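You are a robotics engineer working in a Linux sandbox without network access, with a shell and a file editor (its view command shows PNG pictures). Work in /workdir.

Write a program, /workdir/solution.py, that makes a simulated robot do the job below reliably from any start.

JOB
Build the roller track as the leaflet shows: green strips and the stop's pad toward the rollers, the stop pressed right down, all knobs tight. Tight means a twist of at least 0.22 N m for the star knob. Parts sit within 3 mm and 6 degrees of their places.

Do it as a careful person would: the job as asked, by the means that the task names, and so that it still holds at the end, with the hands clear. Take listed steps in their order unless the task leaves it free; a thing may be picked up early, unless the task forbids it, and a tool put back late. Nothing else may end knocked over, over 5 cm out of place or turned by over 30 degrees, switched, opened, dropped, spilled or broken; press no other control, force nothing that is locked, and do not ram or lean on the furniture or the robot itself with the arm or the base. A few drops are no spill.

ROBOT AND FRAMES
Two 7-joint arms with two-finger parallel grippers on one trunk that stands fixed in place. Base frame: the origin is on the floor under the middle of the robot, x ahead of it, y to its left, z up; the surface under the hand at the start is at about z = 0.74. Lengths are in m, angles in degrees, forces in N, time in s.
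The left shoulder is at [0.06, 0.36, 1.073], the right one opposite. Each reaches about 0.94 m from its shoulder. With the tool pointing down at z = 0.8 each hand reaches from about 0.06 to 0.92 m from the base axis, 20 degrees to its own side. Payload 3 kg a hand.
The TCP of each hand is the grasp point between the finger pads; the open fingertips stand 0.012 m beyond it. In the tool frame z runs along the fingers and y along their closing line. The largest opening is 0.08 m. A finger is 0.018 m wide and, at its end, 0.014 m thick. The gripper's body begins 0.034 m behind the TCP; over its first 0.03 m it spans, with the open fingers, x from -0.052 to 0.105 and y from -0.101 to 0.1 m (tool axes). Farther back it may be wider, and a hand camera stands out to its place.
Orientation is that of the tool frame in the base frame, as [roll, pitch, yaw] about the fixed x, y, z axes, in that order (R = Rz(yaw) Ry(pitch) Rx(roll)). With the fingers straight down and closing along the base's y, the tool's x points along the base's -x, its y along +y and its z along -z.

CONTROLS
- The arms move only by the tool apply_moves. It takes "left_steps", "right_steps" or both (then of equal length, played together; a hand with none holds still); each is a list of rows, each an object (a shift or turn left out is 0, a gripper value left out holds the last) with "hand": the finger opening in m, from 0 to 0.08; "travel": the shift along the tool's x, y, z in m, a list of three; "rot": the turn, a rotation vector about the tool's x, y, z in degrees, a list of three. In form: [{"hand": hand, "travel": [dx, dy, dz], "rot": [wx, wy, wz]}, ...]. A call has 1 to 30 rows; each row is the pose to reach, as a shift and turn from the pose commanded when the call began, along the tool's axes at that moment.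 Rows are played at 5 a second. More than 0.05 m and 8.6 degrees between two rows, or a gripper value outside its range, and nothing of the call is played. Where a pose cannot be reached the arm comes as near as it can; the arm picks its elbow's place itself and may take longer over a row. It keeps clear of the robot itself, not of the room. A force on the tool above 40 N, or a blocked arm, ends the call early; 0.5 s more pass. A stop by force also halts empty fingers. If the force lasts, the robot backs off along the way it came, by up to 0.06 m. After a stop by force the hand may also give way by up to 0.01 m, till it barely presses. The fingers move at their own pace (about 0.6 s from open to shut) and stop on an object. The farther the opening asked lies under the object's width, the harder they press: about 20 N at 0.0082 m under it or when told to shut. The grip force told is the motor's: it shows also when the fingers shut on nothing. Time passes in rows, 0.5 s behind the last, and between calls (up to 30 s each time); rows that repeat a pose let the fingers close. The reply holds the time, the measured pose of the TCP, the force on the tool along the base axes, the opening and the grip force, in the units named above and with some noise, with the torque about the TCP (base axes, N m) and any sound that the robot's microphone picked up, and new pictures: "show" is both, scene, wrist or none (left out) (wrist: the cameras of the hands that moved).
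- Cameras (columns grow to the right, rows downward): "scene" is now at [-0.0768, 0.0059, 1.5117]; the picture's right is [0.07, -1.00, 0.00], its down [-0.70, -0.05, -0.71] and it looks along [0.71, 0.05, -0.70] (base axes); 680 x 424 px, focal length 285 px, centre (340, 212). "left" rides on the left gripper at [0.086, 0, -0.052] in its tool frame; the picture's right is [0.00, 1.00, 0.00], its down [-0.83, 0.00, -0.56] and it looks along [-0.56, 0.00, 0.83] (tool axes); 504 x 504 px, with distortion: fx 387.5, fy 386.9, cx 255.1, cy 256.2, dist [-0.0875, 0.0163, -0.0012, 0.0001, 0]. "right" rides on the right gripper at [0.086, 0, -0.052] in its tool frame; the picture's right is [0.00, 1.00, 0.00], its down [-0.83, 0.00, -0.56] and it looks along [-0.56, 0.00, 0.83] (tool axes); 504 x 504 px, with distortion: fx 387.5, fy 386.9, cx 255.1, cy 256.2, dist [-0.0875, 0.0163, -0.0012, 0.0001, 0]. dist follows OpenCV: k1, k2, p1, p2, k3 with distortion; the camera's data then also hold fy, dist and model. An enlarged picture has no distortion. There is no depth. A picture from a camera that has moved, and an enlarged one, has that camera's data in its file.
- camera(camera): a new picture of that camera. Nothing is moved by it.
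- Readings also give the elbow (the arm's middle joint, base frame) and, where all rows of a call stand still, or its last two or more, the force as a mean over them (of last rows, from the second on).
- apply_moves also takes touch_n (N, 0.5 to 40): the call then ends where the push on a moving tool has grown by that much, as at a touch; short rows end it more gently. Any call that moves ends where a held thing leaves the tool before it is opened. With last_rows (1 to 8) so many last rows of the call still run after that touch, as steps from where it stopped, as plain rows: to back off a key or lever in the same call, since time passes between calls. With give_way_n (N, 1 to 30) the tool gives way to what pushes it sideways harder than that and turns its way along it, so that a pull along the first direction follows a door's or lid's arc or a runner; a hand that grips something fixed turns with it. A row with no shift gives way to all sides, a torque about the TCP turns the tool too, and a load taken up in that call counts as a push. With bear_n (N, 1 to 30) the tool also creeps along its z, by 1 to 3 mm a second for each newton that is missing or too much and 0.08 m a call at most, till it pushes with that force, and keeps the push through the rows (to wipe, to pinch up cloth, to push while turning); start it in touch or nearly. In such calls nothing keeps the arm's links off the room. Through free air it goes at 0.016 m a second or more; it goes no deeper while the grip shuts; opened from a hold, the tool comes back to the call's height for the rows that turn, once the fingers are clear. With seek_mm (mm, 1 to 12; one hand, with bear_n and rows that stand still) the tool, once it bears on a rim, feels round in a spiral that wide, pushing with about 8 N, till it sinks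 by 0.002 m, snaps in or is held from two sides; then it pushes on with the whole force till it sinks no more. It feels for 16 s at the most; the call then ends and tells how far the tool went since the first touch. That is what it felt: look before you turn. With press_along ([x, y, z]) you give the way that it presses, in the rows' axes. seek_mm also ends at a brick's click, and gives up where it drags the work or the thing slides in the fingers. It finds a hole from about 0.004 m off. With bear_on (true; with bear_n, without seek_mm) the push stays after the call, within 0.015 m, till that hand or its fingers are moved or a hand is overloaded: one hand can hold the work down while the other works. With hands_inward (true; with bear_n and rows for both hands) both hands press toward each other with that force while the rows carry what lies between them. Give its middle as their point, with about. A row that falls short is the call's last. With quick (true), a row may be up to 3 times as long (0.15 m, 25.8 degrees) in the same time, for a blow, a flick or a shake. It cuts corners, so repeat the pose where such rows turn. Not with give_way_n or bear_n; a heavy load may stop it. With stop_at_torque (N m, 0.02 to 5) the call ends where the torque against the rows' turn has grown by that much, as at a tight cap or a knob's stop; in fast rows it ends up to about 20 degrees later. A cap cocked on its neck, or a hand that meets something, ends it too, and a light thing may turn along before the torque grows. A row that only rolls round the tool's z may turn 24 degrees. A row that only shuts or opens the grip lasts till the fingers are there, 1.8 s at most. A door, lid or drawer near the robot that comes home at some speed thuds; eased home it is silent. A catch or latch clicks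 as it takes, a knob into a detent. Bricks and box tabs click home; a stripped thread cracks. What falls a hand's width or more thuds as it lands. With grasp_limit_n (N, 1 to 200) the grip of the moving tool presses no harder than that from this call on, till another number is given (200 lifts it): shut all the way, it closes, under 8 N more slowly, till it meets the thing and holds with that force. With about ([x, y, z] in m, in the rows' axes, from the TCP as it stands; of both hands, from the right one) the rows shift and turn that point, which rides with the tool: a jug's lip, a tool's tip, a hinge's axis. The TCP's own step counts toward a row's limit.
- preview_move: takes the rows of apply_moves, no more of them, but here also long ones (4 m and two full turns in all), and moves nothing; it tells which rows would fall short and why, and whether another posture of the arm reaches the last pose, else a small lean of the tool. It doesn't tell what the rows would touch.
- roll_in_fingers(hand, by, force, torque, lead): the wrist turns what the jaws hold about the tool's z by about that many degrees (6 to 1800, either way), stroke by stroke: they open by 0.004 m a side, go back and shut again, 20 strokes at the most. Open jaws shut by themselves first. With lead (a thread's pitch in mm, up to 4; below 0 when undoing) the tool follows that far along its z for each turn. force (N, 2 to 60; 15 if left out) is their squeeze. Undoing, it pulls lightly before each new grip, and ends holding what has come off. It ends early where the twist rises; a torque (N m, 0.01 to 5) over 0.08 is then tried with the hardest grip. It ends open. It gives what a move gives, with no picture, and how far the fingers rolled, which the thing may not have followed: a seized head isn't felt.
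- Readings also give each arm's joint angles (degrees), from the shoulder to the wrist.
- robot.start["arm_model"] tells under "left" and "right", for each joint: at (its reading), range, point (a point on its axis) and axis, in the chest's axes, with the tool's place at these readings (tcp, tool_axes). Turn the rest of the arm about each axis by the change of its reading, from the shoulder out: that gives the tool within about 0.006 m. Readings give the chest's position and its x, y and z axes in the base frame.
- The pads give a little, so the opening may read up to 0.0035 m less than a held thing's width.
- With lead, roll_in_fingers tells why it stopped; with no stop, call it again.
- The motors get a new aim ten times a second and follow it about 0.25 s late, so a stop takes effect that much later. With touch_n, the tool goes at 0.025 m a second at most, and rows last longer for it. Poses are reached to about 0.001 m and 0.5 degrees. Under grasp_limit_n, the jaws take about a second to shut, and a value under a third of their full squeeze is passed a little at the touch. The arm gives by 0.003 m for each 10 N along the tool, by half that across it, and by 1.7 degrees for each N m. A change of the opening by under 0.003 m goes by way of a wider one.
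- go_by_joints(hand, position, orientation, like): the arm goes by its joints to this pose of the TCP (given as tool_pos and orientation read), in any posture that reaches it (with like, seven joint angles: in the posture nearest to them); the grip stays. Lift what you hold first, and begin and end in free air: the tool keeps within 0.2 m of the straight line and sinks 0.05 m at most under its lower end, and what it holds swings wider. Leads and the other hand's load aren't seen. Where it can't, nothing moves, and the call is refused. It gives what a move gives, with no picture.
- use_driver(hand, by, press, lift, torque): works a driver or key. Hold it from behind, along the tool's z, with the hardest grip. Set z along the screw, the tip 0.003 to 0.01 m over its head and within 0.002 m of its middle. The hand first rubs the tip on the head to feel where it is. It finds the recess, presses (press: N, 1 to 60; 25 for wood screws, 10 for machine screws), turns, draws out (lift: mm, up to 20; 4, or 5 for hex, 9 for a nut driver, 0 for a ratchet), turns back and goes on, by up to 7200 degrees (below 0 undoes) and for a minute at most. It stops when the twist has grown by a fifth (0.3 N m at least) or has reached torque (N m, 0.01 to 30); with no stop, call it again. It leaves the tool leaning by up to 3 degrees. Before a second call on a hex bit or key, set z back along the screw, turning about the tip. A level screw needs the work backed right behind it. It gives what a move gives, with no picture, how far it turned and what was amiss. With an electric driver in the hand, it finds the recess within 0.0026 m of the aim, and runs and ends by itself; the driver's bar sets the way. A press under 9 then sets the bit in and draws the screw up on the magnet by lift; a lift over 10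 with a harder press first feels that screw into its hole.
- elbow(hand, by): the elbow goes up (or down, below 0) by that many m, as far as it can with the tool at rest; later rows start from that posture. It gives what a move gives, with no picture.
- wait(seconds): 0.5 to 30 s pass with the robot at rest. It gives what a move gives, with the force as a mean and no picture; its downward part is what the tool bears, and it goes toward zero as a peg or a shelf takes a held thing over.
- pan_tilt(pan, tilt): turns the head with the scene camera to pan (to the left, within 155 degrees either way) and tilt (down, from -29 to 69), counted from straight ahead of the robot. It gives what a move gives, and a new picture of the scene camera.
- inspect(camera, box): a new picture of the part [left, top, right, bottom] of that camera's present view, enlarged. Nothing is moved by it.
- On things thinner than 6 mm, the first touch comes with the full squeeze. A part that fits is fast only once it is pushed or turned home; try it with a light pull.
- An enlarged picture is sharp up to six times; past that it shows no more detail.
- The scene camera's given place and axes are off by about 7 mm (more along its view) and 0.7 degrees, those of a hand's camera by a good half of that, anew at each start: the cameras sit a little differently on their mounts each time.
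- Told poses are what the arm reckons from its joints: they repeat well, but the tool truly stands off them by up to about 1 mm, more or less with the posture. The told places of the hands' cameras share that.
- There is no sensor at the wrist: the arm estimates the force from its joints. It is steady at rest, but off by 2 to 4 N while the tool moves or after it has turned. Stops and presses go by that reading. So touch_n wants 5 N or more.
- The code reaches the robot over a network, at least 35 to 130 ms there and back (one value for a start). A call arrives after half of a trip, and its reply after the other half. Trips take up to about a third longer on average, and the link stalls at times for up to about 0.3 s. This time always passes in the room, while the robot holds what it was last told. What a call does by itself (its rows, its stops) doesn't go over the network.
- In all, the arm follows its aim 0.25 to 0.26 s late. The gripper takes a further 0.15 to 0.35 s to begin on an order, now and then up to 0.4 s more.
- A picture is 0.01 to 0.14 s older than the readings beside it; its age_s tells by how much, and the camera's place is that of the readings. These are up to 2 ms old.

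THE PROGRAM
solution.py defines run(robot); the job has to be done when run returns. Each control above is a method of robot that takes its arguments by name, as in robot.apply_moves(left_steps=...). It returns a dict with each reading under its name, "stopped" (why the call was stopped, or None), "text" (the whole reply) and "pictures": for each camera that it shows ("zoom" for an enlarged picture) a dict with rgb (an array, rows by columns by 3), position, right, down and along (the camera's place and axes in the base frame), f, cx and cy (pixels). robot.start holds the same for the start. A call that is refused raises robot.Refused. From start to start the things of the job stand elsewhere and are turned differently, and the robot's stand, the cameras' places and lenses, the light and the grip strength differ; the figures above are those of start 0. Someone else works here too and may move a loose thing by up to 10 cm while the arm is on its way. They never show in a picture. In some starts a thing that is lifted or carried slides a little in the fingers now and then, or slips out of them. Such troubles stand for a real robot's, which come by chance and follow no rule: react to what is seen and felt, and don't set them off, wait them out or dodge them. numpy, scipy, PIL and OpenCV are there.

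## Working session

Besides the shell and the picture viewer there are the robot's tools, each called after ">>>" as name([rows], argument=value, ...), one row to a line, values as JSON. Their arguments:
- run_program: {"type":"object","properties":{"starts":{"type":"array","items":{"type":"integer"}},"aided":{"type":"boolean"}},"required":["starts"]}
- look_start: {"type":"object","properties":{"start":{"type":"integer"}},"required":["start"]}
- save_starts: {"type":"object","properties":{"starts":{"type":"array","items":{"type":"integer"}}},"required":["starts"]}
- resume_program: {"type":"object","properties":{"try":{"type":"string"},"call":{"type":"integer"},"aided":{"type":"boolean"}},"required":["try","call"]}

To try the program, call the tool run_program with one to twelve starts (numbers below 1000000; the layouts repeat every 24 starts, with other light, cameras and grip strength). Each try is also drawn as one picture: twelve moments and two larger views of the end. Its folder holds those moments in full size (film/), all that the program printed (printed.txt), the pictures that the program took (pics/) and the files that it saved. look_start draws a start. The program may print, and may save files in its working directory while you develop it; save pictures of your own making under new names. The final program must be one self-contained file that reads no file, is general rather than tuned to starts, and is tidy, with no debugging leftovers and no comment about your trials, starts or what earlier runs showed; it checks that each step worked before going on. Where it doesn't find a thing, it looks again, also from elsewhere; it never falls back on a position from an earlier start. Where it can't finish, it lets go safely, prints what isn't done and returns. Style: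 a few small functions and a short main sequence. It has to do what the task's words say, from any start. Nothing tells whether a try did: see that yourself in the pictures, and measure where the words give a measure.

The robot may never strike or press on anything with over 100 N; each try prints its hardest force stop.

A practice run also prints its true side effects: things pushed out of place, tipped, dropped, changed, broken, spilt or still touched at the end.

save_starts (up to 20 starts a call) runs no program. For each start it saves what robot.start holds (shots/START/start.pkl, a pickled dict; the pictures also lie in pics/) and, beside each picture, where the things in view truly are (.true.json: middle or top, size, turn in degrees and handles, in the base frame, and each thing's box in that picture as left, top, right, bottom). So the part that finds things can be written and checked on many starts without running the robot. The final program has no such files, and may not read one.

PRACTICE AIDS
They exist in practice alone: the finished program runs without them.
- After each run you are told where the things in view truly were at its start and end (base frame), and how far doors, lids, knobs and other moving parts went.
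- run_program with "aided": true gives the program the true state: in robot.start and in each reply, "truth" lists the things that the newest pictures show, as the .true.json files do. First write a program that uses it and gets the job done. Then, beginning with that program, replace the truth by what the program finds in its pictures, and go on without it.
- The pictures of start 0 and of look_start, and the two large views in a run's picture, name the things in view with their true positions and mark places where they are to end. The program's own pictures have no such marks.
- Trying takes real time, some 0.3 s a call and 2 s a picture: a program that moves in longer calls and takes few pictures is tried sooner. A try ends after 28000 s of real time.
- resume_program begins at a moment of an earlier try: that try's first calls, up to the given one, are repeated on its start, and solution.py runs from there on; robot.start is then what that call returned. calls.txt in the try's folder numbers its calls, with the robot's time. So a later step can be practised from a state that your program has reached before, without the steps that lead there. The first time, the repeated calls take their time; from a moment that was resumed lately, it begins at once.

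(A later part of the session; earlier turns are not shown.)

View /workdir/tmp/m.jpg

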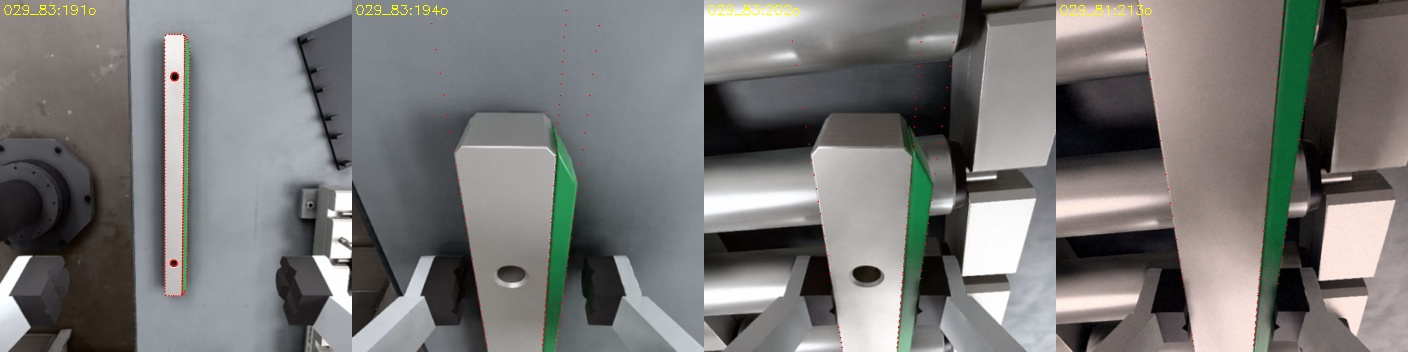

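```bash
cd /workdir && wc -l src/*.py && cat src/a_geom.py src/b_shapes.py
```

```text
   80 src/a_geom.py
  135 src/b_shapes.py
  180 src/c_vision.py
  109 src/d_hand.py
  228 src/e_skills.py
  247 src/f_steps.py
  106 src/z_debug.py
 1085 total
"""Build the roller track: six rollers, the end stop, two guide rails and four star knobs.

Parts are found by fitting models of their edges to the pictures of the hand cameras.
Poses are 4 x 4 matrices in the axes of the track's frame: the origin on the table between the four studs,
x away from the robot, y to its left. Lengths are in mm, angles in degrees.
"""
from collections import namedtuple
from contextlib import suppress

import cv2
import numpy as np
from numpy.linalg import inv, norm
from scipy.spatial import ConvexHull
from scipy.spatial.transform import Rotation


class Trouble(Exception):
    """A step did not work."""


def check(condition, complaint):
    if not condition:
        raise Trouble(complaint)


# ---------------------------------------------------------------- poses

def pose(shift=(0, 0, 0), turn=(0, 0, 0)):
    """Pose from a position and a rotation vector."""
    T = np.eye(4)
    T[:3, :3], T[:3, 3] = Rotation.from_rotvec(turn, degrees=True).as_matrix(), shift
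    return T


def at(x=0, y=0, z=0, yaw=0):
    return pose((x, y, z), (0, 0, yaw))


def spot(T):
    return T[:3, 3].copy()


def turn_of(T):
    return Rotation.from_matrix(T[:3, :3]).as_rotvec(degrees=True)


def yaw_of(T):
    return np.degrees(np.arctan2(T[1, 0], T[0, 0]))


def lean_of(T):
    return np.degrees(np.arcsin(T[2, 0]))


def turned(T, yaw):
    """T turned about the vertical through its origin."""
    return at(*spot(T), yaw) @ at(*-spot(T)) @ T


def between(T, other, share):
    return pose(spot(T) + share * spot(other - T), share * turn_of(other @ inv(T))) @ pose(turn=turn_of(T))


def wrap(angle, period=360):
    return (angle + period / 2) % period - period / 2


def apply(T, points):
    return np.asarray(points) @ T[:3, :3].T + T[:3, 3]


def unit(v):
    return v / np.maximum(norm(v, axis=-1, keepdims=True), 1e-12)


def grip(point=(0, 0, 0), yaw=0, lean=0):
    """Tool pose: the camera on the side that yaw names, the fingers leaning out that way."""
    return at(*point, yaw) @ pose(turn=(0, -lean, 0)) @ pose(turn=(180, 0, 0))


# ---------------------------------------------------------------- models of the parts

def circle(radius, x=0, y=0, corners=24):
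    angle = np.linspace(0, 2 * np.pi, corners, endpoint=False)
    return np.c_[x + radius * np.cos(angle), y + radius * np.sin(angle)]


def oblong(x0, x1, y0, y1):
    return [(x0, y0), (x1, y0), (x1, y1), (x0, y1)]


def bevelled(x, y, bevel):
    half = np.array([(x, y - bevel), (x - bevel, y), (bevel - x, y), (-x, y - bevel)])
    return np.r_[half, -half]


def solid(*levels, axis=2):
    """Corners of a solid whose outlines, given with their heights, are stacked along an axis."""
    return np.array([np.roll(np.c_[outline, np.full(len(outline), height)], axis + 1, axis=1)
                     for outline, height in levels], float)


def prism(outline, low, high, axis=2):
    return solid((outline, low), (outline, high), axis=axis)


class Shape:
    """A few solids, with points every step along their edges, and the rims of holes in the first one's top or the second one's bottom."""

    def __init__(self, step, *solids, holes=(), crease=32):
        self.crease = np.cos(np.radians(crease))  # a blunter edge shows only as part of the outline
        self.hulls = [np.unique(ConvexHull(s.reshape(-1, 3)).equations.round(5), axis=0) for s in solids]
        edges = [((x + radius * c, radius * s, z), (-s, c, 0), (0, 0, up), (0, 0, up / 9), int(up < 0))
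                 for x, z, radius, up in holes for c, s in circle(1, corners=16)]
        for number, s in enumerate(solids):
            beside = np.roll(s, -1, 1)
            walls = unit(np.cross(beside[1:] - s[:-1], s[1:] - beside[:-1]))
            lid = np.broadcast_to(unit(np.cross(s[0], beside[0]).sum(0)), s[:1].shape)
            faces = np.concatenate([-lid, walls, lid])
            for group in (s, beside, faces[:-1], faces[1:]), (s[:-1], s[1:], walls, np.roll(walls, 1, 1)):
                for a, b, face, other in np.stack(group, 2).reshape(-1, 4, 3):
                    for point in np.linspace(a, b, int(norm(b - a) / step) + 3)[1:-1]:
                        edges.append((point, unit(b - a), face, other, number))
        points, _, face, other, _ = edges = [np.array(column) for column in zip(*edges)]
        seam = sum(self.depth(points + a * face + b * other) > 0 for a in (-0.2, 0.2) for b in (-0.2, 0.2)) == 2
        self.points, *self.directions, self.owner = [column[~seam] for column in edges]
        self.middle = (points.min(0) + points.max(0)) / 2

    def add(self, shape, T):
        """Take in another shape that stands at T."""
        self.points = np.r_[self.points, apply(T, shape.points)]
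        self.directions = [np.r_[own, new @ T[:3, :3].T] for own, new in zip(self.directions, shape.directions)]
        self.owner = np.r_[self.owner, shape.owner + len(self.hulls)]
        self.hulls += [hull @ inv(T) for hull in shape.hulls]

    def depth(self, points):
        """How deep points lie inside; below 0 for those outside."""
        return -np.min([(points @ hull[:, :3].T + hull[:, 3]).max(1) for hull in self.hulls], 0)

    def hides(self, eye, points, owner=-1):
        """Which points lie behind one of the solids, their own apart."""
        hidden = np.zeros(len(points), bool)
        for number, hull in enumerate(self.hulls):
            out, rate = points @ hull[:, :3].T + hull[:, 3] + 0.2, (eye - points) @ hull[:, :3].T + 1e-9
            enters, leaves = np.where(rate < 0, -out / rate, 0).max(1), np.where(rate > 0, -out / rate, 1).min(1)
            hidden |= (enters.clip(0) < leaves) & (owner != number)
        return hidden

    def edges(self, eye):
        """Points and directions of the outline and the sharp edges that show from eye."""
        sight, (along, face, other) = unit(eye - self.points), self.directions
        front, also = (face * sight).sum(1) > 0, (other * sight).sum(1) > 0
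        sharp = (face * other).sum(1) < self.crease
        shown = np.flatnonzero(((front != also) | front & sharp) & (abs((sight * along).sum(1)) < 0.95))
        shown = shown[~self.hides(eye, self.points[shown], self.owner[shown])]
        return self.points[shown], along[shown]

    def bottom(self, T):
        return apply(T, self.points)[:, 2].min()

    def rests(self, levels, *turns):
        """Poses in which the shape may lie on these levels with its middle over the origin: upright first, then turned."""
        centred = [pose(turn=turn) @ pose(-self.middle) for turn in ((0, 0, 0), *turns)]
        return [at(z=level - self.bottom(T)) @ T for level in levels for T in centred]


def frame_shape():
    solids = [prism(oblong(-66, 66, -205.5, -176), 10, 36)] + [prism(oblong(-108, 108, y, y + 36), 0, 8) for y in (-201, 126)]
    for x in -90, 66:
        solids.append(prism(oblong(x, x + 24, -205.5, 168), 8, 36))
        for y in range(-168, 169, 56):
            tooth = np.array([(-23.4, 36), (23.4, 36), (23.4, 46.4), (21.2, 50), (-21.2, 50), (-23.4, 46.4)]) + (y, 0)
            tooth[:, 0] = np.where(tooth[:, 0] < -168, -205.5, np.minimum(tooth[:, 0], 168))
            solids.append(prism(tooth, x, x + 24, axis=0))
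    for x, y, top in [(x, y, 80) for x in (-79, 79) for y in (-112, 112)] + [(-35, -190, 52), (35, -190, 52)]:
        solids.append(solid(*[(circle(radius, x, y, 12), z) for radius, z in ((3.8, 36), (3.8, top - 2), (3, top))]))
    return Shape(6, *solids)


def star(radius):
    phase = np.arange(72) * np.pi / 6
    return circle(radius + 1.42 * np.cos(phase) + 0.15 * np.cos(2 * phase), corners=72)


TRACK = frame_shape()
FINGER = Shape(99, solid((oblong(-13, 13, -1, 32), -40), (oblong(-10.5, 10.5, -1.5, 17), 13)))
GRIPPER = Shape(12, solid((oblong(-32, 32, -104, 104), -70), (oblong(-22, 22, -103, 103), -36)),
                prism(oblong(-52, 105, -30, 30), -70, -39), solid((oblong(-10, 10, -54, 54), -36), (oblong(-10, 10, -38, 38), 12)))
ROLLER = Shape(4, prism(circle(15, corners=36), -59.8, 59.8, 0), prism(circle(12.9), -64.2, 64.2, 0),
               prism(circle(3.9, corners=16), -77.8, 77.8, 0))
STOP = Shape(3, prism(bevelled(55, 12.1, 2), 0, 52), prism(oblong(-44.3, 44.3, 12, 19.6), 27.6, 48.7),
             holes=[(-35, 51, 4.1, 1), (35, 51, 4.1, 1)])
RAIL = Shape(4, prism(bevelled(156, 11, 2), 0, 20), prism([(156, 11), (146, 16.7), (-146, 16.7), (-156, 11)], 8, 19.4),
             holes=[(-112, 18.8, 4.4, 1), (112, 18.8, 4.4, 1)])
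KNOB = Shape(99, solid((star(14), 8), (star(15.5), 9.6), (star(15.5), 19.8), (star(13.3), 22)), prism(circle(9), 0, 8),
             holes=[(0, 21, 4.3, 1), (0, 0.6, 4.3, -1)], crease=70)


def rows(half, y, *heights):
    return np.array([(x, y, z) for x in np.linspace(-half, half, 15) for z in heights])


# sight: from how far the camera sees all of it; sure: the quality of fit that proves it; rests: how it may lie, as laid out first;
# marks: coloured points of its solids; tilts: of the hand, to turn it over; spare: the place for that, if not where it lies
Part = namedtuple("Part", "name shape sight sure rests yaws marks tilts spare", defaults=((), None))
LEANS = [(0, lean, 0) for lean in (0, -28, 27, 52, 62)]
STEEL_ROLLER = Part("steel roller", ROLLER, 230, 0.42, ROLLER.rests((3, 13, 25, 38), (0, 14, 0), (0, -14, 0)),
                    range(-88, 90, 4), {"grey": rows(50, 0, 0)})
BRAKE_ROLLER = STEEL_ROLLER._replace(name="red roller", marks={"red": rows(50, 0, 0)})
END_STOP = Part("stop", STOP, 200, 0.5, STOP.rests((0, 20, 52), (90, 0, 0), (-75, 0, 0), (0, 90, 0), (0, -90, 0)),
                range(-180, 180, 5), {"yellow": rows(25, 0, 15, 45)}, LEANS, at(-79, 0, 50, -90))
GUIDE_RAIL = Part("rail", RAIL, 330, 0.6, RAIL.rests((0, 55), (-53, 0, 0), (-90, 0, 0), (90, 0, 0), (0, 9, 0), (0, -9, 0)),
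                  range(-180, 180, 2), {"grey": rows(100, 0, *range(3, 20, 2)), "green": rows(140, 14.5, 12, 15, 18)}, [(roll, 0, 0) for roll in (0, 25, -25, 50, -50)])
STAR_KNOB = Part("knob", KNOB, 170, 0.4, KNOB.rests((0, 46, 70), (180, 0, 0), (58, 0, 0), (90, 0, 0), (155, 0, 0), (25, 0, 0)),
                 range(-180, 180, 15), {}, LEANS, at(-180))
```

```bash
cd /workdir && cat src/c_vision.py src/d_hand.py
```

```text
# ---------------------------------------------------------------- vision

LYING = (4, 4, 2, 0.3, 0.3, 4)  # how far a part may be off, along and about the frame's axes
FALLEN = (4, 4, 5, 4, 4, 4)
GRIPPED = (3, 1.5, 3, 1, 4, 1)  # the same, in the tool's axes


def sample(image, pixels):
    pixels = pixels.astype(np.float32)
    return cv2.remap(image, pixels[..., 0], pixels[..., 1], cv2.INTER_LINEAR, borderMode=cv2.BORDER_REPLICATE)


class View:
    """A picture without distortion, its camera's pose, and the (shape, pose) pairs that cover parts of it."""

    def __init__(self, picture, frame, mount, cover):
        self.lens = np.array([[picture["f"], 0, picture["cx"]], [0, picture.get("fy", picture["f"]), picture["cy"]], [0, 0, 1]])
        axes = np.c_[picture["right"], picture["down"], picture["along"]]
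        self.pose = inv(frame) @ pose(1000 * np.array(picture["position"]), turn_of(axes)) @ mount
        image = cv2.undistort(np.float32(picture["rgb"]), self.lens, np.float64(picture.get("dist", np.zeros(5))))
        self.image, self.cover = cv2.GaussianBlur(image, (0, 0), 0.6), cover
        self.heeded = np.pad(np.ones_like(image[5:-5, 5:-5, 0]), 5)

    def project(self, points):
        rays = apply(inv(self.pose), points) @ self.lens.T
        return rays[..., :2] / np.maximum(rays[..., 2:], 1)

    def ignore(self, shape):
        """Pay no more heed to the edges of a shape that stands at the origin."""
        points, _ = shape.edges(spot(self.pose))
        for pixel, distance in zip(self.project(points).round().astype(int).tolist(), norm(points - spot(self.pose), axis=1)):
            cv2.circle(self.heeded, pixel, round(3.5 * self.lens[0, 0] / distance), 0, -1)

    def shows(self, points):
        shown = sample(self.heeded, self.project(points)[None])[0] == 1
        for shape, T in self.cover:
            shown &= ~shape.hides(spot(inv(T) @ self.pose), apply(inv(T), points))
        return shown

    def colours(self, points):
        cast = np.median(self.image[::8, ::8], (0, 1)) + 10
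        red, green, blue = ((sample(self.image, self.project(points)[None])[0] + 10) / cast).T
        tests = {"green": green > 1.2 * red, "red": red > 1.6 * green, "yellow": green > 1.27 * blue, "black": green < 0.6}
        return np.select(list(tests.values()), list(tests), "grey")

    def outline(self, shape, T):
        """The edge points of a shape at T that face the camera, with their normals in the picture."""
        points, along = shape.edges(spot(inv(T) @ self.pose))
        tangent = unit(self.project(apply(T, points + along)) - self.project(apply(T, points)))
        return points, tangent[:, ::-1] * (1, -1)

    def match(self, shape, T, reach):
        """Pair edge points with picture edges up to reach pixels off; also tell how well they agree, 0 to 1."""
        points, normals = self.outline(shape, T)
        shown = self.shows(apply(T, points))
        points, normals = points[shown], normals[shown]
        if len(points) < 12:
            return points[:0], normals[:0], normals[:0], 0
        pixels, steps = self.project(apply(T, points)), np.arange(-reach - 1, reach + 1.1, 0.5)
        line = pixels[:, None] + normals[:, None] * steps[:, None]
        profiles = np.array([sample(self.image, line + side * normals[:, None, ::-1] * (1, -1)) for side in (-1, 0, 1)])
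        slope = norm((profiles[:, :, 2:] - profiles[:, :, :-2]).mean(0), axis=-1)
        askew = norm(profiles[2] - profiles[0], axis=-1)[:, 2:-2] / 2
        before, here, after = slope[:, :-2], slope[:, 1:-1], slope[:, 2:]
        peaks = here * ((here > before) & (here >= after) & (here > 8)) * np.exp(-(steps[2:-2] / reach) ** 2)
        rows = np.flatnonzero(peaks.any(1))
        best = rows, peaks[rows].argmax(1)
        off = steps[best[1] + 2] + (before - after)[best] / (before - 2 * here + after)[best] / 4
        agree = np.isin(np.arange(len(points)), rows[(abs(off) < 1.3) & (askew[best] < 0.35 * here[best])])
        return points[rows], pixels[rows] + normals[rows] * off[:, None], normals[rows], agreement(normals, agree)


def agreement(normals, agree):
    """The share of edges that agree; the direction in which it is least counts most."""
    some, every = (normals.T * agree) @ normals + 2 * agree.mean() * np.eye(2), normals.T @ normals + 2 * np.eye(2)
    shares = np.linalg.eigvals(inv(every) @ some).real
    return np.cbrt(shares.prod() * shares.min())


def adjust(model, spread, reach):
    """Find the small numbers x for which model(x), a list of (view, shape, pose), fits the pictures."""
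    spread = np.array(spread, float)
    x = np.zeros(len(spread))
    for reach in np.geomspace(reach, 2, 7):
        matches = [view.match(shape, T, reach) for view, shape, T in model(x * spread)]

        def misses(x):
            return np.concatenate([((view.project(apply(T, points)) - pixels) * normals).sum(1)
                                   for (view, _, T), (points, pixels, normals, _) in zip(model(x * spread), matches)])

        miss, step = misses(x), 0 * x
        slopes = np.array([(misses(x + d) - miss) / 0.01 for d in 0.01 * np.eye(len(x))])
        for _ in range(8):
            weighted = 0.2 * slopes / (1 + ((miss + step @ slopes) * 4 / reach) ** 2)
            step = -np.linalg.solve(weighted @ slopes.T + np.eye(len(x)), weighted @ miss + x)
        x = x + step
    return x * spread, np.mean([match[3] for match in matches])


def fit(views, shape, T, spread, reach=8, axes=None):
    """Refine a pose that may be off by spread along and about some axes, else those of the frame."""
    axes = at(*spot(T)) if axes is None else axes

    def moved(x):
        return axes @ pose(x[:3], x[3:]) @ inv(axes) @ T

    x, quality = adjust(lambda x: [(view, shape, moved(x)) for view in views], spread, reach)
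    return moved(x), quality


def edge_maps(view, width):
    """For eight directions, how clear an edge lies within width pixels of each pixel."""
    dx, dy = [cv2.Sobel(view.image, -1, *order) / 8 for order in ((1, 0), (0, 1))]
    strength, maps = norm(np.hypot(dx, dy), axis=2) + 1e-3, []
    for angle in np.arange(8) * np.pi / 8:
        across = norm(dx * np.cos(angle) + dy * np.sin(angle), axis=2)
        clear = view.heeded * np.float32((across / strength) ** 8 * across ** 2 / (across ** 2 + 12 ** 2))
        maps.append(cv2.blur(cv2.dilate(clear, np.ones((width, width))), (3, 3)))
    return np.pad(maps, ((0, 0), (1, 1), (1, 1)), constant_values=0.2)


def search(view, shape, T, span, yaws, step, count):
    """The count most likely poses of a shape that is shifted from T by up to span and turned by one of yaws."""
    line = np.arange(-span, span + 1, step)
    shifts = np.stack(np.meshgrid(line, line, 0), -1).reshape(-1, 3)
    maps = edge_maps(view, int(step * view.lens[0, 0] / norm(spot(T) - spot(view.pose)) / 2) * 2 + 1)
    camera, found = view.lens @ inv(view.pose)[:3], []
    for yaw in yaws:
        points, normals = view.outline(shape, turned(T, yaw))
        some = np.linspace(0, len(points) - 1, 120).astype(int)
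        direction = np.round(np.arctan2(*normals[some].T[::-1]) * 8 / np.pi).astype(int) % 8
        rays = np.float32(apply(camera @ turned(T, yaw), points[some]).T)
        u, v, depth = np.float32(camera[:, :3] @ shifts.T)[..., None] + rays[:, None]
        rows, columns = [(c / depth + 1.5).astype(int).clip(0, size - 1) for c, size in zip((v, u), maps.shape[1:])]
        rarity = np.float32(np.bincount(direction)[direction] ** -0.4)
        score = (maps[direction, rows, columns] @ rarity / rarity.sum()).reshape(len(line), -1)
        for peak in np.flatnonzero((score == cv2.dilate(score, np.ones((5, 5)))) & (score > 0.25)):
            found.append((score.flat[peak], yaw, shifts[peak]))
    best = []
    for _, yaw, shift in sorted(found, key=lambda f: -f[0])[:40 * count]:
        if all(norm(shift - other) > 2 * step or abs(wrap(yaw - turn)) > 90 for turn, other in best):
            best.append((yaw, shift))
    return [pose(shift) @ turned(T, yaw) for yaw, shift in best[:count]]


def coloured(view, part, T):
    """Whether the picture shows the colours of a part at T; a strip or pad may cover the body, and the body them."""
    for owner, (colour, marks) in enumerate(part.marks.items()):
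        covered = part.shape.hides(spot(inv(T) @ view.pose), marks, owner) & (part.shape is not ROLLER)
        if np.mean(covered | (view.colours(apply(T, marks)) == colour)) < 0.6:
            return False
    return True


def plausible(view, shape, T):
    """Whether a loose part at T is in sight, stays out of the track, and is borne by the track or the table."""
    points = apply(T, shape.points)
    in_sight = view.shows(apply(T, view.outline(shape, T)[0])).mean() > 0.4 and TRACK.hides(spot(view.pose), points).mean() < 0.5
    sunk = TRACK.depth(0.7 * points + 0.3 * points.mean(0)) > 2
    return in_sight and sunk.mean() < 0.05 and -7 < shape.bottom(T) < (80 if off_frame(points).min() < 0 else 25)


def recognise(view, part, point, span, count, rests):
    """Where the picture shows loose parts of a kind within span of a point: (pose, quality), the best first."""
    eye, fits, found = spot(view.pose), [], []
    view.ignore(TRACK)
    for rest in rests:
        spread, doubt = (LYING, 0.03 * (rest is not part.rests[0])) if rest[2, 2] > 0.99 else (FALLEN, 0.08)
        x, y, _ = eye + (point - eye) * (apply(rest, part.shape.middle) - eye)[2] / (point - eye)[2]
        for T in search(view, part.shape, at(x, y) @ rest, span, part.yaws, min(part.sight / 65, span / 16), count):
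            T, quality = fit([view], part.shape, T, spread, 6)
            if quality - doubt > part.sure - 0.12 and coloured(view, part, T) and plausible(view, part.shape, T):
                fits.append((T, quality - doubt))
        if span < part.sight / 2 and any(quality > part.sure + 0.22 for _, quality in fits):
            break
    for T, quality in sorted(fits, key=lambda fitted: -fitted[1]):
        middles = view.project([apply(other, part.shape.middle) for other, _ in found + [(T, quality)]])
        if (norm(middles[:-1] - middles[-1], axis=1) > 20).all():
            found.append((T, quality))
    return found


# ---------------------------------------------------------------- motion

def play(plan, step=45, turn=8, hold=0, width=None, **options):
    """Move the hands of plan, {hand: poses}, together along straight lines; tell if a touch or twist ended it."""
    paths = {hand: [hand.pose] for hand in plan}
    for goals in zip(*plan.values()):
        legs = [inv(path[-1]) @ goal for path, goal in zip(paths.values(), goals)]
        count = int(max(max(norm(spot(leg)) / step, norm(turn_of(leg)) / turn) for leg in legs)) + 1
        for path, goal in zip(paths.values(), goals):
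            path += [between(path[-1], goal, (n + 1) / count) for n in range(count)]
    jaws = {} if width is None else {"hand": width / 1000}
    for first in range(0, len(path) - 1 + hold, 30):
        for hand, path in paths.items():
            start, *rows = (path + path[-1:] * hold)[first:first + 31]
            options[hand.side + "_steps"] = [dict(jaws, travel=(spot(T) / 1000).tolist(), rot=turn_of(T).tolist())
                                             for T in inv(start) @ rows]
        reply = hand.robot.apply_moves(**options)
        for hand in plan:
            hand.note(reply)
        if reply["stopped"]:
            check("asked" in reply["stopped"], reply["stopped"])
            return True
    if any("out of reach" in key for key in reply):
        check(all(norm(spot(hand.pose - paths[hand][-1])) < 8 for hand in plan), "a pose is out of reach")
    return False


def off_frame(points):
    """How far points lie beside the frame, seen from above."""
    return (abs(points[..., :2] - (0, -19)) - (95, 187)).max(-1)


class Hand:
    """An arm with its gripper and camera."""

    def __init__(self, robot, side):
        self.robot, self.side, self.sign = robot, side, 1 if side == "left" else -1
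        self.frame = at(800, 0, 740)  # the frame's pose as this arm reckons it; till it is found, the table ahead
        self.mount = at()  # how the camera stands off its told place
        self.part = self.held = self.source = None  # the held part, its pose in the hand, and where the hand took it
        self.note(robot.wait(seconds=0.5))

    def note(self, reply):
        position, angles, width = [reply[f"{self.side}_{name}"] for name in ("tool_pos", "orientation", "width")]
        turn = Rotation.from_euler("xyz", angles, degrees=True).as_rotvec(degrees=True)
        self.pose, self.width = inv(self.frame) @ pose(1000 * np.array(position), turn), 1000 * width

    def move(self, *goals, **options):
        return play({self: goals or [self.pose]}, **options)

    def shift(self, x=0, y=0, z=0, **options):
        return self.move(at(x, y, z) @ self.pose, **options)

    def jaws(self, width):
        self.move(width=width, hold=1)

    def twist(self, T):
        """How far the wrist is wound from the middle of its range at a pose."""
        return wrap(self.sign * yaw_of(T) - 115)

    def reaches(self, T):
        """Whether the wrist, 225 mm behind the fingers and 23 degrees aside, is within the arm's length."""
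        ray = spot(self.frame @ T) - (60, 360 * self.sign, 1073)
        angle = np.arccos(unit(ray) @ T[:3, 2]) - np.radians(23)
        return ray @ ray + 225 ** 2 - 450 * norm(ray) * np.cos(angle) < 713 ** 2

    def manages(self, T):
        return self.reaches(T) and abs(self.twist(T)) < 157

    def free(self, T):
        """T, drawn into reach and raised till hand and load just clear the loose parts and the frame."""
        while not self.reaches(T):
            T = pose(3 * unit((-760, 360 * self.sign, 100) - spot(T))) @ T
        points = apply(T, np.r_[GRIPPER.points, apply(self.held, self.part.shape.points)] if self.part else GRIPPER.points)
        return at(z=max(0, *np.interp(off_frame(points), (25, 65), (TRACK.points[:, 2].max() + 10, 42)) - points[:, 2])) @ T

    def travel(self, *goals, **options):
        """Go up, over some poses and down to the last one, turning the way that the wrist allows."""
        way = []
        for start, goal in zip((self.pose, *goals), goals):
            yaw = self.sign * (self.twist(goal) - self.twist(start))
            shares = np.linspace(0, 1, int(max(norm(spot(goal - start)) / 24, abs(yaw) / 7)) + 2)[bool(way):]
            way += [self.free(turned(between(start, turned(goal, -yaw), share), share * yaw)) for share in shares]
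        self.move(*way, goal, step=30, hold=1, **options)

    def swing(self, goal):
        """Go by the joints to a pose high above the table, with the elbow up and the wrist straight."""
        if spot(self.pose)[2] < 190 or self.width < 75:
            self.shift(z=max(200 - spot(self.pose)[2], 0), width=80)
        T = self.frame @ self.free(goal)
        self.note(self.robot.go_by_joints(
            hand=self.side, position=(spot(T) / 1000).tolist(), like=[10, 40, 5, 100, 0, 30, self.twist(goal) - 50],
            orientation=Rotation.from_matrix(T[:3, :3]).as_euler("xyz", degrees=True).tolist()))

    def rest(self):
        aside = grip((-200, 400 * self.sign, 260), 90 * self.sign)
        if norm(spot(aside - self.pose)) > 20:
            self.swing(aside)

    def look(self):
        fingers = [(FINGER, self.pose @ at(yaw=yaw) @ at(y=self.width / 2)) for yaw in (0, 180)]
        return View(self.robot.camera(camera=self.side)["pictures"][self.side], self.frame, self.mount, fingers)


def aim(point, distance, yaw, lean):
    """Tool pose from which the hand's camera looks at a point."""
    return grip(point, yaw, lean) @ at(0.56 * distance - 86, 0, 52 - 0.83 * distance)
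```

```bash
cd /workdir && cat src/e_skills.py src/z_debug.py
```

```text
# ---------------------------------------------------------------- finding, taking and setting down

left_at = {}  # by name, the pose at which a loose part was last let go or lost
barred = []  # the tool poses on the way to which the fingers met something


def find_frame(hand):
    """Find the frame and, from four views of it, how the hand's camera sits."""
    views = []
    for x, y, distance, yaw, lean in (0, 20, 300, 165, 0), (0, 50, 260, 90, 0), (10, 60, 260, 20, 20), (50, 80, 220, -20, 45):
        hand.move(aim((x, y * hand.sign, 45), distance, yaw * hand.sign, lean), hold=1)
        views.append(hand.look())
    for view in views:
        guess, _ = max((fit([view], TRACK, T, (8, 8, 6, 1, 1, 2)) for T in search(view, TRACK, at(), 120, range(-10, 11, 2), 4, 4)),
                       key=lambda found: found[1])
        x, quality = adjust(lambda x: [(v, TRACK, v.pose @ inv(v.pose @ pose(x[6:9], x[9:])) @ guess @ pose(x[:3], x[3:6])) for v in views],
                            (8, 8, 6, 1, 1, 2, 5, 5, 5, 1, 1, 1), 16)
        if quality > 0.38:
            T = guess @ pose(x[:3], x[3:6])
            hand.frame, hand.pose, hand.mount = hand.frame @ T, inv(T) @ hand.pose, pose(x[6:9], x[9:])
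            return
    raise Trouble("the frame isn't found")


def sightings(hand, part):
    """Poses that the part seems to have: around where it was left, then as laid out, then lying any way."""
    places = [(x, y * hand.sign, yaw) for x, y, yaw in ((-90, 340, 90), (-160, 260, 160), (-160, 40, 150), (-90, 480, 90))]
    surveys = [(*place, part.rests[:1]) for place in places[:2]] + [(*place, part.rests) for place in [(0, 0, 10)] + places]
    if part.name in left_at:
        surveys[:0] = [(*spot(left_at[part.name])[:2], yaw, part.rests) for yaw in (90, 150)]
        yield left_at.pop(part.name)
    for x, y, yaw, rests in surveys:
        hand.swing(aim((x, y, 0), 420, yaw * hand.sign, 25))
        found = recognise(hand.look(), part, (x, y, 0), 290, 12, rests)
        if rests is part.rests:
            found.sort(key=lambda seen: norm(spot(seen[0]) - (x, y, 0)) / 600 - min(seen[1], part.sure + 0.1))
        else:
            found.sort(key=lambda seen: (-min(seen[1], part.sure + 0.1), norm(spot(seen[0]) + (500, 0, 0))))
        yield from (T for T, _ in found)


def cramped(G):
    """How deep the gripper would go into the track; each time that it has met something at this pose counts too."""
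    met = sum(norm(spot(G - other)) < 6 and norm(turn_of(inv(G) @ other)) < 9 for other in barred)
    return GRIPPER.depth(apply(inv(G), TRACK.points)).max(initial=0) + 4 * met


def choose(hand, grips):
    """Of the grips that the hand manages, the first that has room enough, else the one that has most."""
    return min(filter(hand.manages, grips), key=lambda G: max(cramped(G), 3), default=None)


def upright(T):
    return bool(T[2, 2] > 0.88)


def breadth(part, held):
    """How far apart the fingers are when they hold a part at this pose in the hand."""
    return np.ptp(apply(held, part.shape.points)[:, 1])


def find(hand, part, grips):
    """Poses of loose parts of a kind, each seen from near, if possible from the side of one of grips(pose)."""
    for T in sightings(hand, part):
        middle = apply(T, part.shape.middle)
        G = choose(hand, grips(T) * upright(T) + [grip(middle, yaw * hand.sign, lean) for yaw, lean in ((150, 0), (0, 20), (0, 45))])
        if G is not None:
            hand.travel(hand.free(aim(middle, part.sight, yaw_of(G), max(lean_of(G), part.sight / 8 - 16))), width=80)
            yield from (T for T, quality in recognise(hand.look(), part, middle, 40, 4, part.rests)[:1] if quality > part.sure)


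def grasp(hand, part, T, G):
    """Grip the part that lies at T with the tool at G, unless it has been moved meanwhile."""
    width = breadth(part, inv(G) @ T)
    hand.travel(at(z=45) @ G, width=width + 2 * max(8 - cramped(G), 3))
    if lower([hand], spot(hand.pose - G)[2], 8) > 3.5:
        barred.append(G)
        left_at[part.name] = T
        raise Trouble(f"the fingers don't get round the {part.name}")
    seen = refit([hand.look()], part, T, (2, 2, 1, 0.3, 0.3, 1))
    check(apart(part, seen, T) < 5, f"the {part.name} has moved")
    hand.jaws(0)
    check(-5 < hand.width - width < 3, f"the fingers don't hold the {part.name}")
    held = inv(hand.pose) @ seen
    hand.part, hand.held, hand.source = part, at(y=-apply(held, part.shape.middle)[1]) @ held, hand.pose


def ways_to_turn(hand, part, T, grips):
    """Ways to lay a part better than it lies at T: how bad the outcome is, and the tool poses to take it and to put it down."""
    def badness(T):
        usable = upright(T) and any(map(hand.manages, grips(at(*spot(T), yaw_of(T)))))
        return np.degrees(np.arccos(T[2, 2].clip(-1, 1))) - 40 * T[2, 0] ** 8 * (part is END_STOP) - 40 * usable

    points, (x, y, _) = apply(T, part.shape.points), apply(T, part.shape.middle)
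    top = at(x, y, max(points[:, 2].max() - 12, 16.5), yaw_of(T if abs(T[2, 0]) < 0.5 else T[:, 2:]))
    place = at(x, y, points[:, 2].min(), yaw_of(T)) if part.spare is None else part.spare
    tilts = [grip() @ pose(turn=tilt) for tilt in part.tilts]
    for G in filter(hand.manages, [top @ at(yaw=yaw) @ tilt for yaw in range(0, 360, 30) for tilt in tilts]):
        held = inv(G) @ T
        if breadth(part, held) < 60 and GRIPPER.bottom(G) > 0 and part.shape.bottom(held) > -37:
            for put in [at(yaw=yaw) @ tilt for yaw in (0, 180) for tilt in tilts]:
                height = -min(part.shape.bottom(put @ held), GRIPPER.bottom(put) - 2)
                drop, put = height + part.shape.bottom(put @ held), place @ at(z=height) @ put
                if hand.manages(put) and badness(put @ held) < badness(T) - 30:
                    yield badness(put @ held) + 0.8 * drop + 20 * (cramped(G) + cramped(put)) + breadth(part, held), G, put


def rake(hand, part, T):
    """With the shut fingers, draw a part away from the near side or an end of the frame."""
    x, y, _ = apply(T, part.shape.middle)
    start, way = (at(-104, y, 23, 180), 58) if x < -95 else (at(x, 200 * np.sign(y) - 19, 23, 90 * np.sign(y)), 24)
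    G = choose(hand, [start @ grip(lean=lean) for lean in (0, -12, -24)])
    check(G is not None, f"the {part.name} lies too near the frame")
    hand.travel(at(z=60) @ G, width=0)
    lower([hand], 60, 6)
    hand.shift(*start[:3, :3] @ (way, 0, -3), step=6)
    hand.shift(z=60)
    left_at[part.name] = pose(way * start[:3, 0] / 2) @ T


def take(hand, part, grips, tries_left=6):
    """Find a part and take it with one of grips(pose); if it lies badly, first rake it clear or turn it over."""
    check(tries_left, f"the {part.name} stays lying badly")
    for T in find(hand, part, grips):
        G, put = choose(hand, grips(T) * upright(T)), None
        if G is None:
            _, G, put = min(ways_to_turn(hand, part, T, grips), key=lambda way: way[0], default=[None] * 3)
        if G is None:
            continue
        if cramped(G) > 7 and 0 < off_frame(apply(T, part.shape.middle)) < 70:
            rake(hand, part, T)
        elif put is None:
            return grasp(hand, part, T, G)
        else:
            grasp(hand, part, T, G)
            put_down(hand, put)
        return take(hand, part, grips, tries_left - 1)
    raise Trouble(f"no loose {part.name} is found within reach")


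def apart(part, T, other):
    """The farthest that a point of the part lies apart at two poses; height, which is seen less well, counts less."""
    return norm((apply(T, part.shape.points) - apply(other, part.shape.points)) * (1, 1, 0.4), axis=1).max()


def refit(views, part, T, spread, axes=None, least=0.26):
    """Fit a part near T; as long as no fit is good, begin anew from poses ever farther off."""
    axes, fits = at(*spot(T)) if axes is None else axes, []
    for x in np.random.default_rng(0).normal(size=(40, 6)) * np.outer(np.linspace(0, 2, 40), spread):
        fits += [fit(views, part.shape, axes @ pose(x[:3], x[3:]) @ inv(axes) @ T, spread, reach, axes) for reach in (7, 24)]
        best, quality = max(fits, key=lambda found: found[1] - 0.003 * apart(part, found[0], T))
        if quality > max(0.55 - 0.004 * len(fits), least):
            break
    check(quality > least, f"the {part.name} isn't seen where it should be")
    return best


def lower(hands, depth, step=2, push=10):
    """Lower the hands by depth, or till they meet something twice in the same place; tell what is left of it."""
    goal = spot(hands[0].pose)[2] - depth
    for _ in range(4):
        touched = play({hand: [at(z=-depth) @ hand.pose] for hand in hands}, step, touch_n=push)
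        before, depth = depth, spot(hands[0].pose)[2] - goal
        if not touched or depth < 2.5 or before - depth < 1:
            break
    return depth


def measure(hands, part, T, spread, **options):
    """The pose of a part near T, measured against the track around it."""
    views = [hand.look() for hand in hands]
    for view in views:
        fingers, view.cover = view.cover, view.cover + [(part.shape, T)]
        off, quality = fit([view], TRACK, at(), (1.5, 1.5, 1.5, 0.1, 0.1, 0.1))
        view.cover = fingers
        if quality > 0.35:
            view.pose = inv(off) @ view.pose
    return refit(views, part, T, spread, **options)


def set_down(hand, seat, gap, via=(), helpers=(), tolerance=1.2, push=10):
    """Carry the held part over some places to gap above a seat, line it up by sight and lower it."""
    def off(goal):
        check(abs(hand.width - breadth(part, hand.held)) < 5, f"the {part.name} has slipped out")
        T = measure([hand, *helpers], part, hand.pose @ hand.held, GRIPPED, axes=hand.pose)
        hand.held = inv(hand.pose) @ T
        return apart(part, T, goal)

    part, above = hand.part, at(z=gap) @ seat
    hand.travel(*([at(x, y, 0, yaw_of(seat)) for x, y in via] + [at(z=20) @ above]) @ inv(hand.held))
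    for _ in range(3):
        for _ in range(6):
            if off(above) < tolerance:
                break
            hand.move(above @ inv(hand.held), step=8, hold=1)
        lower([hand], gap + 1.5, push=push)
        if off(seat) < 2 + tolerance:
            left_at[part.name] = hand.pose @ hand.held
            return
        hand.shift(z=spot(above)[2] - spot(hand.pose @ hand.held)[2], step=4)
    raise Trouble(f"the {part.name} doesn't go into its place")


def put_down(hand, *way):
    """Carry the held part over some tool poses, lower it to the last one by feel, and let go."""
    with suppress(Trouble):
        hand.travel(*at(z=20) @ way)
    check(hand.width > 10, f"the {hand.part.name} has slipped out")
    lower([hand], spot(hand.pose - way[-1])[2] + 1, 4)
    left_at[hand.part.name] = hand.pose @ hand.held
    let_go(hand)


def let_go(hand):
    hand.jaws(min(hand.width + (10 if hand.part else 4), 80))
    hand.part = None
    hand.shift(z=60, step=20, hold=1)


def confirm(hands, part, seat, tolerance=2.5):
    """Check that a part sits in its place, and count it as part of the track."""
    T = left_at[part.name] = measure(hands, part, seat, (1.5, 1.5, 1.5, 0.4, 0.4, 1), least=0.4)
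    x, y, z = spot(T - seat)
    check(np.hypot(x, y) < 2.8 and z < tolerance and apart(part, T, seat) < 4, f"the {part.name} doesn't sit right")
    del left_at[part.name]
    TRACK.add(part.shape, seat)


# ================= DEBUG (development only)
import pickle, os, time, traceback, sys, json
np.set_printoptions(precision=2, suppress=True, linewidth=220)
def log(*a):
    with open('log.txt', 'a') as f: print(*a, file=f)
def vs(v, n=1): return '[' + ' '.join(f'{x:.{n}f}' for x in v) + ']'
def ps(T): return f'{vs(spot(T))} {vs(turn_of(T))}'
CALL = [0]
_note = Hand.note
def note(s, r):
    _note(s, r); s.r = r
    extra = {k: v for k, v in r.items() if not k.startswith(('left_', 'right_', 'chest', 'head', 'time', 'text', 'pictures', 'truth', 'stopped', 'arm_model', 'stops so')) and 'joints allow' not in k}
    z = s.pose[:3, 2]; st = r['stopped'] or ''
    if 'asked' in st: st = 'TWIST' if 'torque' in st else 'TOUCH'
    log(f"  #{CALL[0]}", s.side[0], r['time'], vs(spot(s.pose)), f'yaw {yaw_of(s.pose):.1f} lean {np.degrees(np.arccos(min(1, -z[2]))):.1f}', 'F', vs(r[s.side + '_wrist_force']), 'M', vs(r[s.side + '_ft_torque'], 2), 'w', round(float(s.width), 1), r[s.side + '_grip_force'], 'q', vs(r[s.side + '_joint angles'], 0), st, extra or '')
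Hand.note = note
_look = Hand.look
def look(s, *a, **k):
    v = _look(s, *a, **k); v.name = f'{CALL[0]:04d}_{s.side[0]}'
    with open('views.txt', 'a') as f: print(json.dumps([v.name, s.frame.tolist(), s.mount.tolist(), s.pose.tolist(), s.width]), file=f)
    return v
Hand.look = look
def overlay(v, items, scale=2):
    im = cv2.resize(v.image[:, :, ::-1].clip(0, 255).astype(np.uint8), None, fx=scale, fy=scale, interpolation=cv2.INTER_CUBIC)
    for (sh, T), col in zip(items, [(0, 0, 255), (255, 80, 0), (0, 200, 0), (255, 0, 255)] * 9):
        P = apply(T, v.outline(sh, T)[0]); P = P[v.shows(P)]
        for u in v.project(P): cv2.circle(im, tuple(np.round(((u + .5) * scale - .5) * 16).astype(int).tolist()), 16, col, -1, cv2.LINE_AA, 4)
    return im
def shape_name(sh): return next((k for k, v in globals().items() if v is sh), '?')
def dump(v, *items): cv2.imwrite(f'o_{getattr(v, "name", "x")}.jpg', overlay(v, items, 1.5), [cv2.IMWRITE_JPEG_QUALITY, 80])
DEBUG_FITS = [True]
_fit = fit
FITS = []
def fit(views, shape, T, spread, *a):
    T1, q = _fit(views, shape, T, spread, *a); FITS.append((T1, q))
    if shape is TRACK: views[0].F = T1, q
    return T1, q
_refit = refit
def refit(views, part, T, *a, **k):
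    FITS.clear(); T1 = None; t = time.process_time()
    try:
        T1 = _refit(views, part, T, *a, **k); return T1
    finally:
        T1, q = next((f for f in FITS if f[0] is T1), max(FITS, key=lambda f: f[1]))
        log('    fit', sys._getframe(1).f_code.co_name, views[0].name, shape_name(part.shape), f'n{len(FITS)}', 'd', vs(spot(T1 - T)), vs(turn_of(T1 @ inv(T))), 'at', ps(T1), f'q {q:.2f}', *[f'F{vs(spot(v.F[0]))}{v.F[1]:.2f}' for v in views if hasattr(v, 'F')])
        if DEBUG_FITS:
            for v in views: dump(v, (part.shape, T1))
_recognise = recognise
def recognise(view, part, *a):
    found = _recognise(view, part, *a)
    if DEBUG_FITS:
        log('    seen', view.name, part.name, *[f'{vs(spot(T))}{yaw_of(T):.0f}:{q:.2f}' + f' up{vs(T[2, :3])}' * bool(T[2, 2] < .99) for T, q in found[:5] if q > .25]); dump(view, *[(part.shape, T) for T, q in found[:4 if a[1] > 50 else 1]])
    return found
_adjust = adjust
def adjust(model, spread, reach):
    x, q = _adjust(model, spread, reach)
    if len(spread) > 6: log('CAL', vs(x, 2), f'q {q:.2f}')
    return x, q
_check = check
def check(c, text):
    if not c: log('TROUBLE', CALL[0], text)
    _check(c, text)
built = []
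_add = Shape.add
def add(s, shape, T): built.append((shape, T)); _add(s, shape, T)
Shape.add = add
def nominal(n, T):
    x, y, z = spot(T); return {'ROLLER': at(0, 28 * round(y / 28), 40), 'STOP': STOP_SEAT, 'RAIL': at(79 * np.sign(x), 0, 50, 90 * np.sign(x)), 'KNOB': T}[n]
STEP = [0]
_attempt = attempt
def attempt(hands, step, *a):
    with open('states.txt', 'a') as f:
        print(json.dumps(dict(step=STEP[0], call=CALL[0], cal=[(h.frame.tolist(), h.mount.tolist()) for h in hands], built=[(shape_name(s), T.tolist()) for s, T in built], left_at={k: T.tolist() for k, T in left_at.items()})), file=f)
    if STEP[0] >= globals().get('UNTIL', 99): raise Trouble('until')
    log('STEP', STEP[0], step.__name__, a[0].side, 'call', CALL[0], time.strftime('%H:%M:%S')); STEP[0] += 1
    return _attempt(hands, step, *a)
_job = job
def job(*hands):
    steps = _job(*hands)
    if 'RESUME' in globals():
        for h, (f, m) in zip(hands, RESUME['cal']):
            h.pose = inv(np.array(f)) @ h.frame @ h.pose; h.frame, h.mount = np.array(f), np.array(m)
        [TRACK.add(globals()[s], nominal(s, np.array(T))) for s, T in RESUME['built']]; left_at.update({k: np.array(T) for k, T in RESUME['left_at'].items()})
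        STEP[0] = RESUME['step']; CALL[0] += RESUME['call']; steps = steps[STEP[0]:]
        if 'PRE' in globals(): PRE(*hands)
    return steps
class Counting:
    def __init__(s, r): s._r = r
    def __getattr__(s, k):
        a = getattr(s._r, k)
        if k in ('start', 'Refused'): return a
        def f(**kw):
            CALL[0] += 1
            assert CALL[0] < globals().get('CAP', 1200), 'call cap'
            try: return a(**kw)
            except s._r.Refused as e:
                log('TROUBLE', CALL[0], 'refused', k, e); raise
        return f
_run = run
def run(robot):
    try: _run(Counting(robot))
    except Exception:
        log(traceback.format_exc()); print(traceback.format_exc()[-300:])
    log('END', CALL[0], time.strftime('%H:%M:%S'))
```

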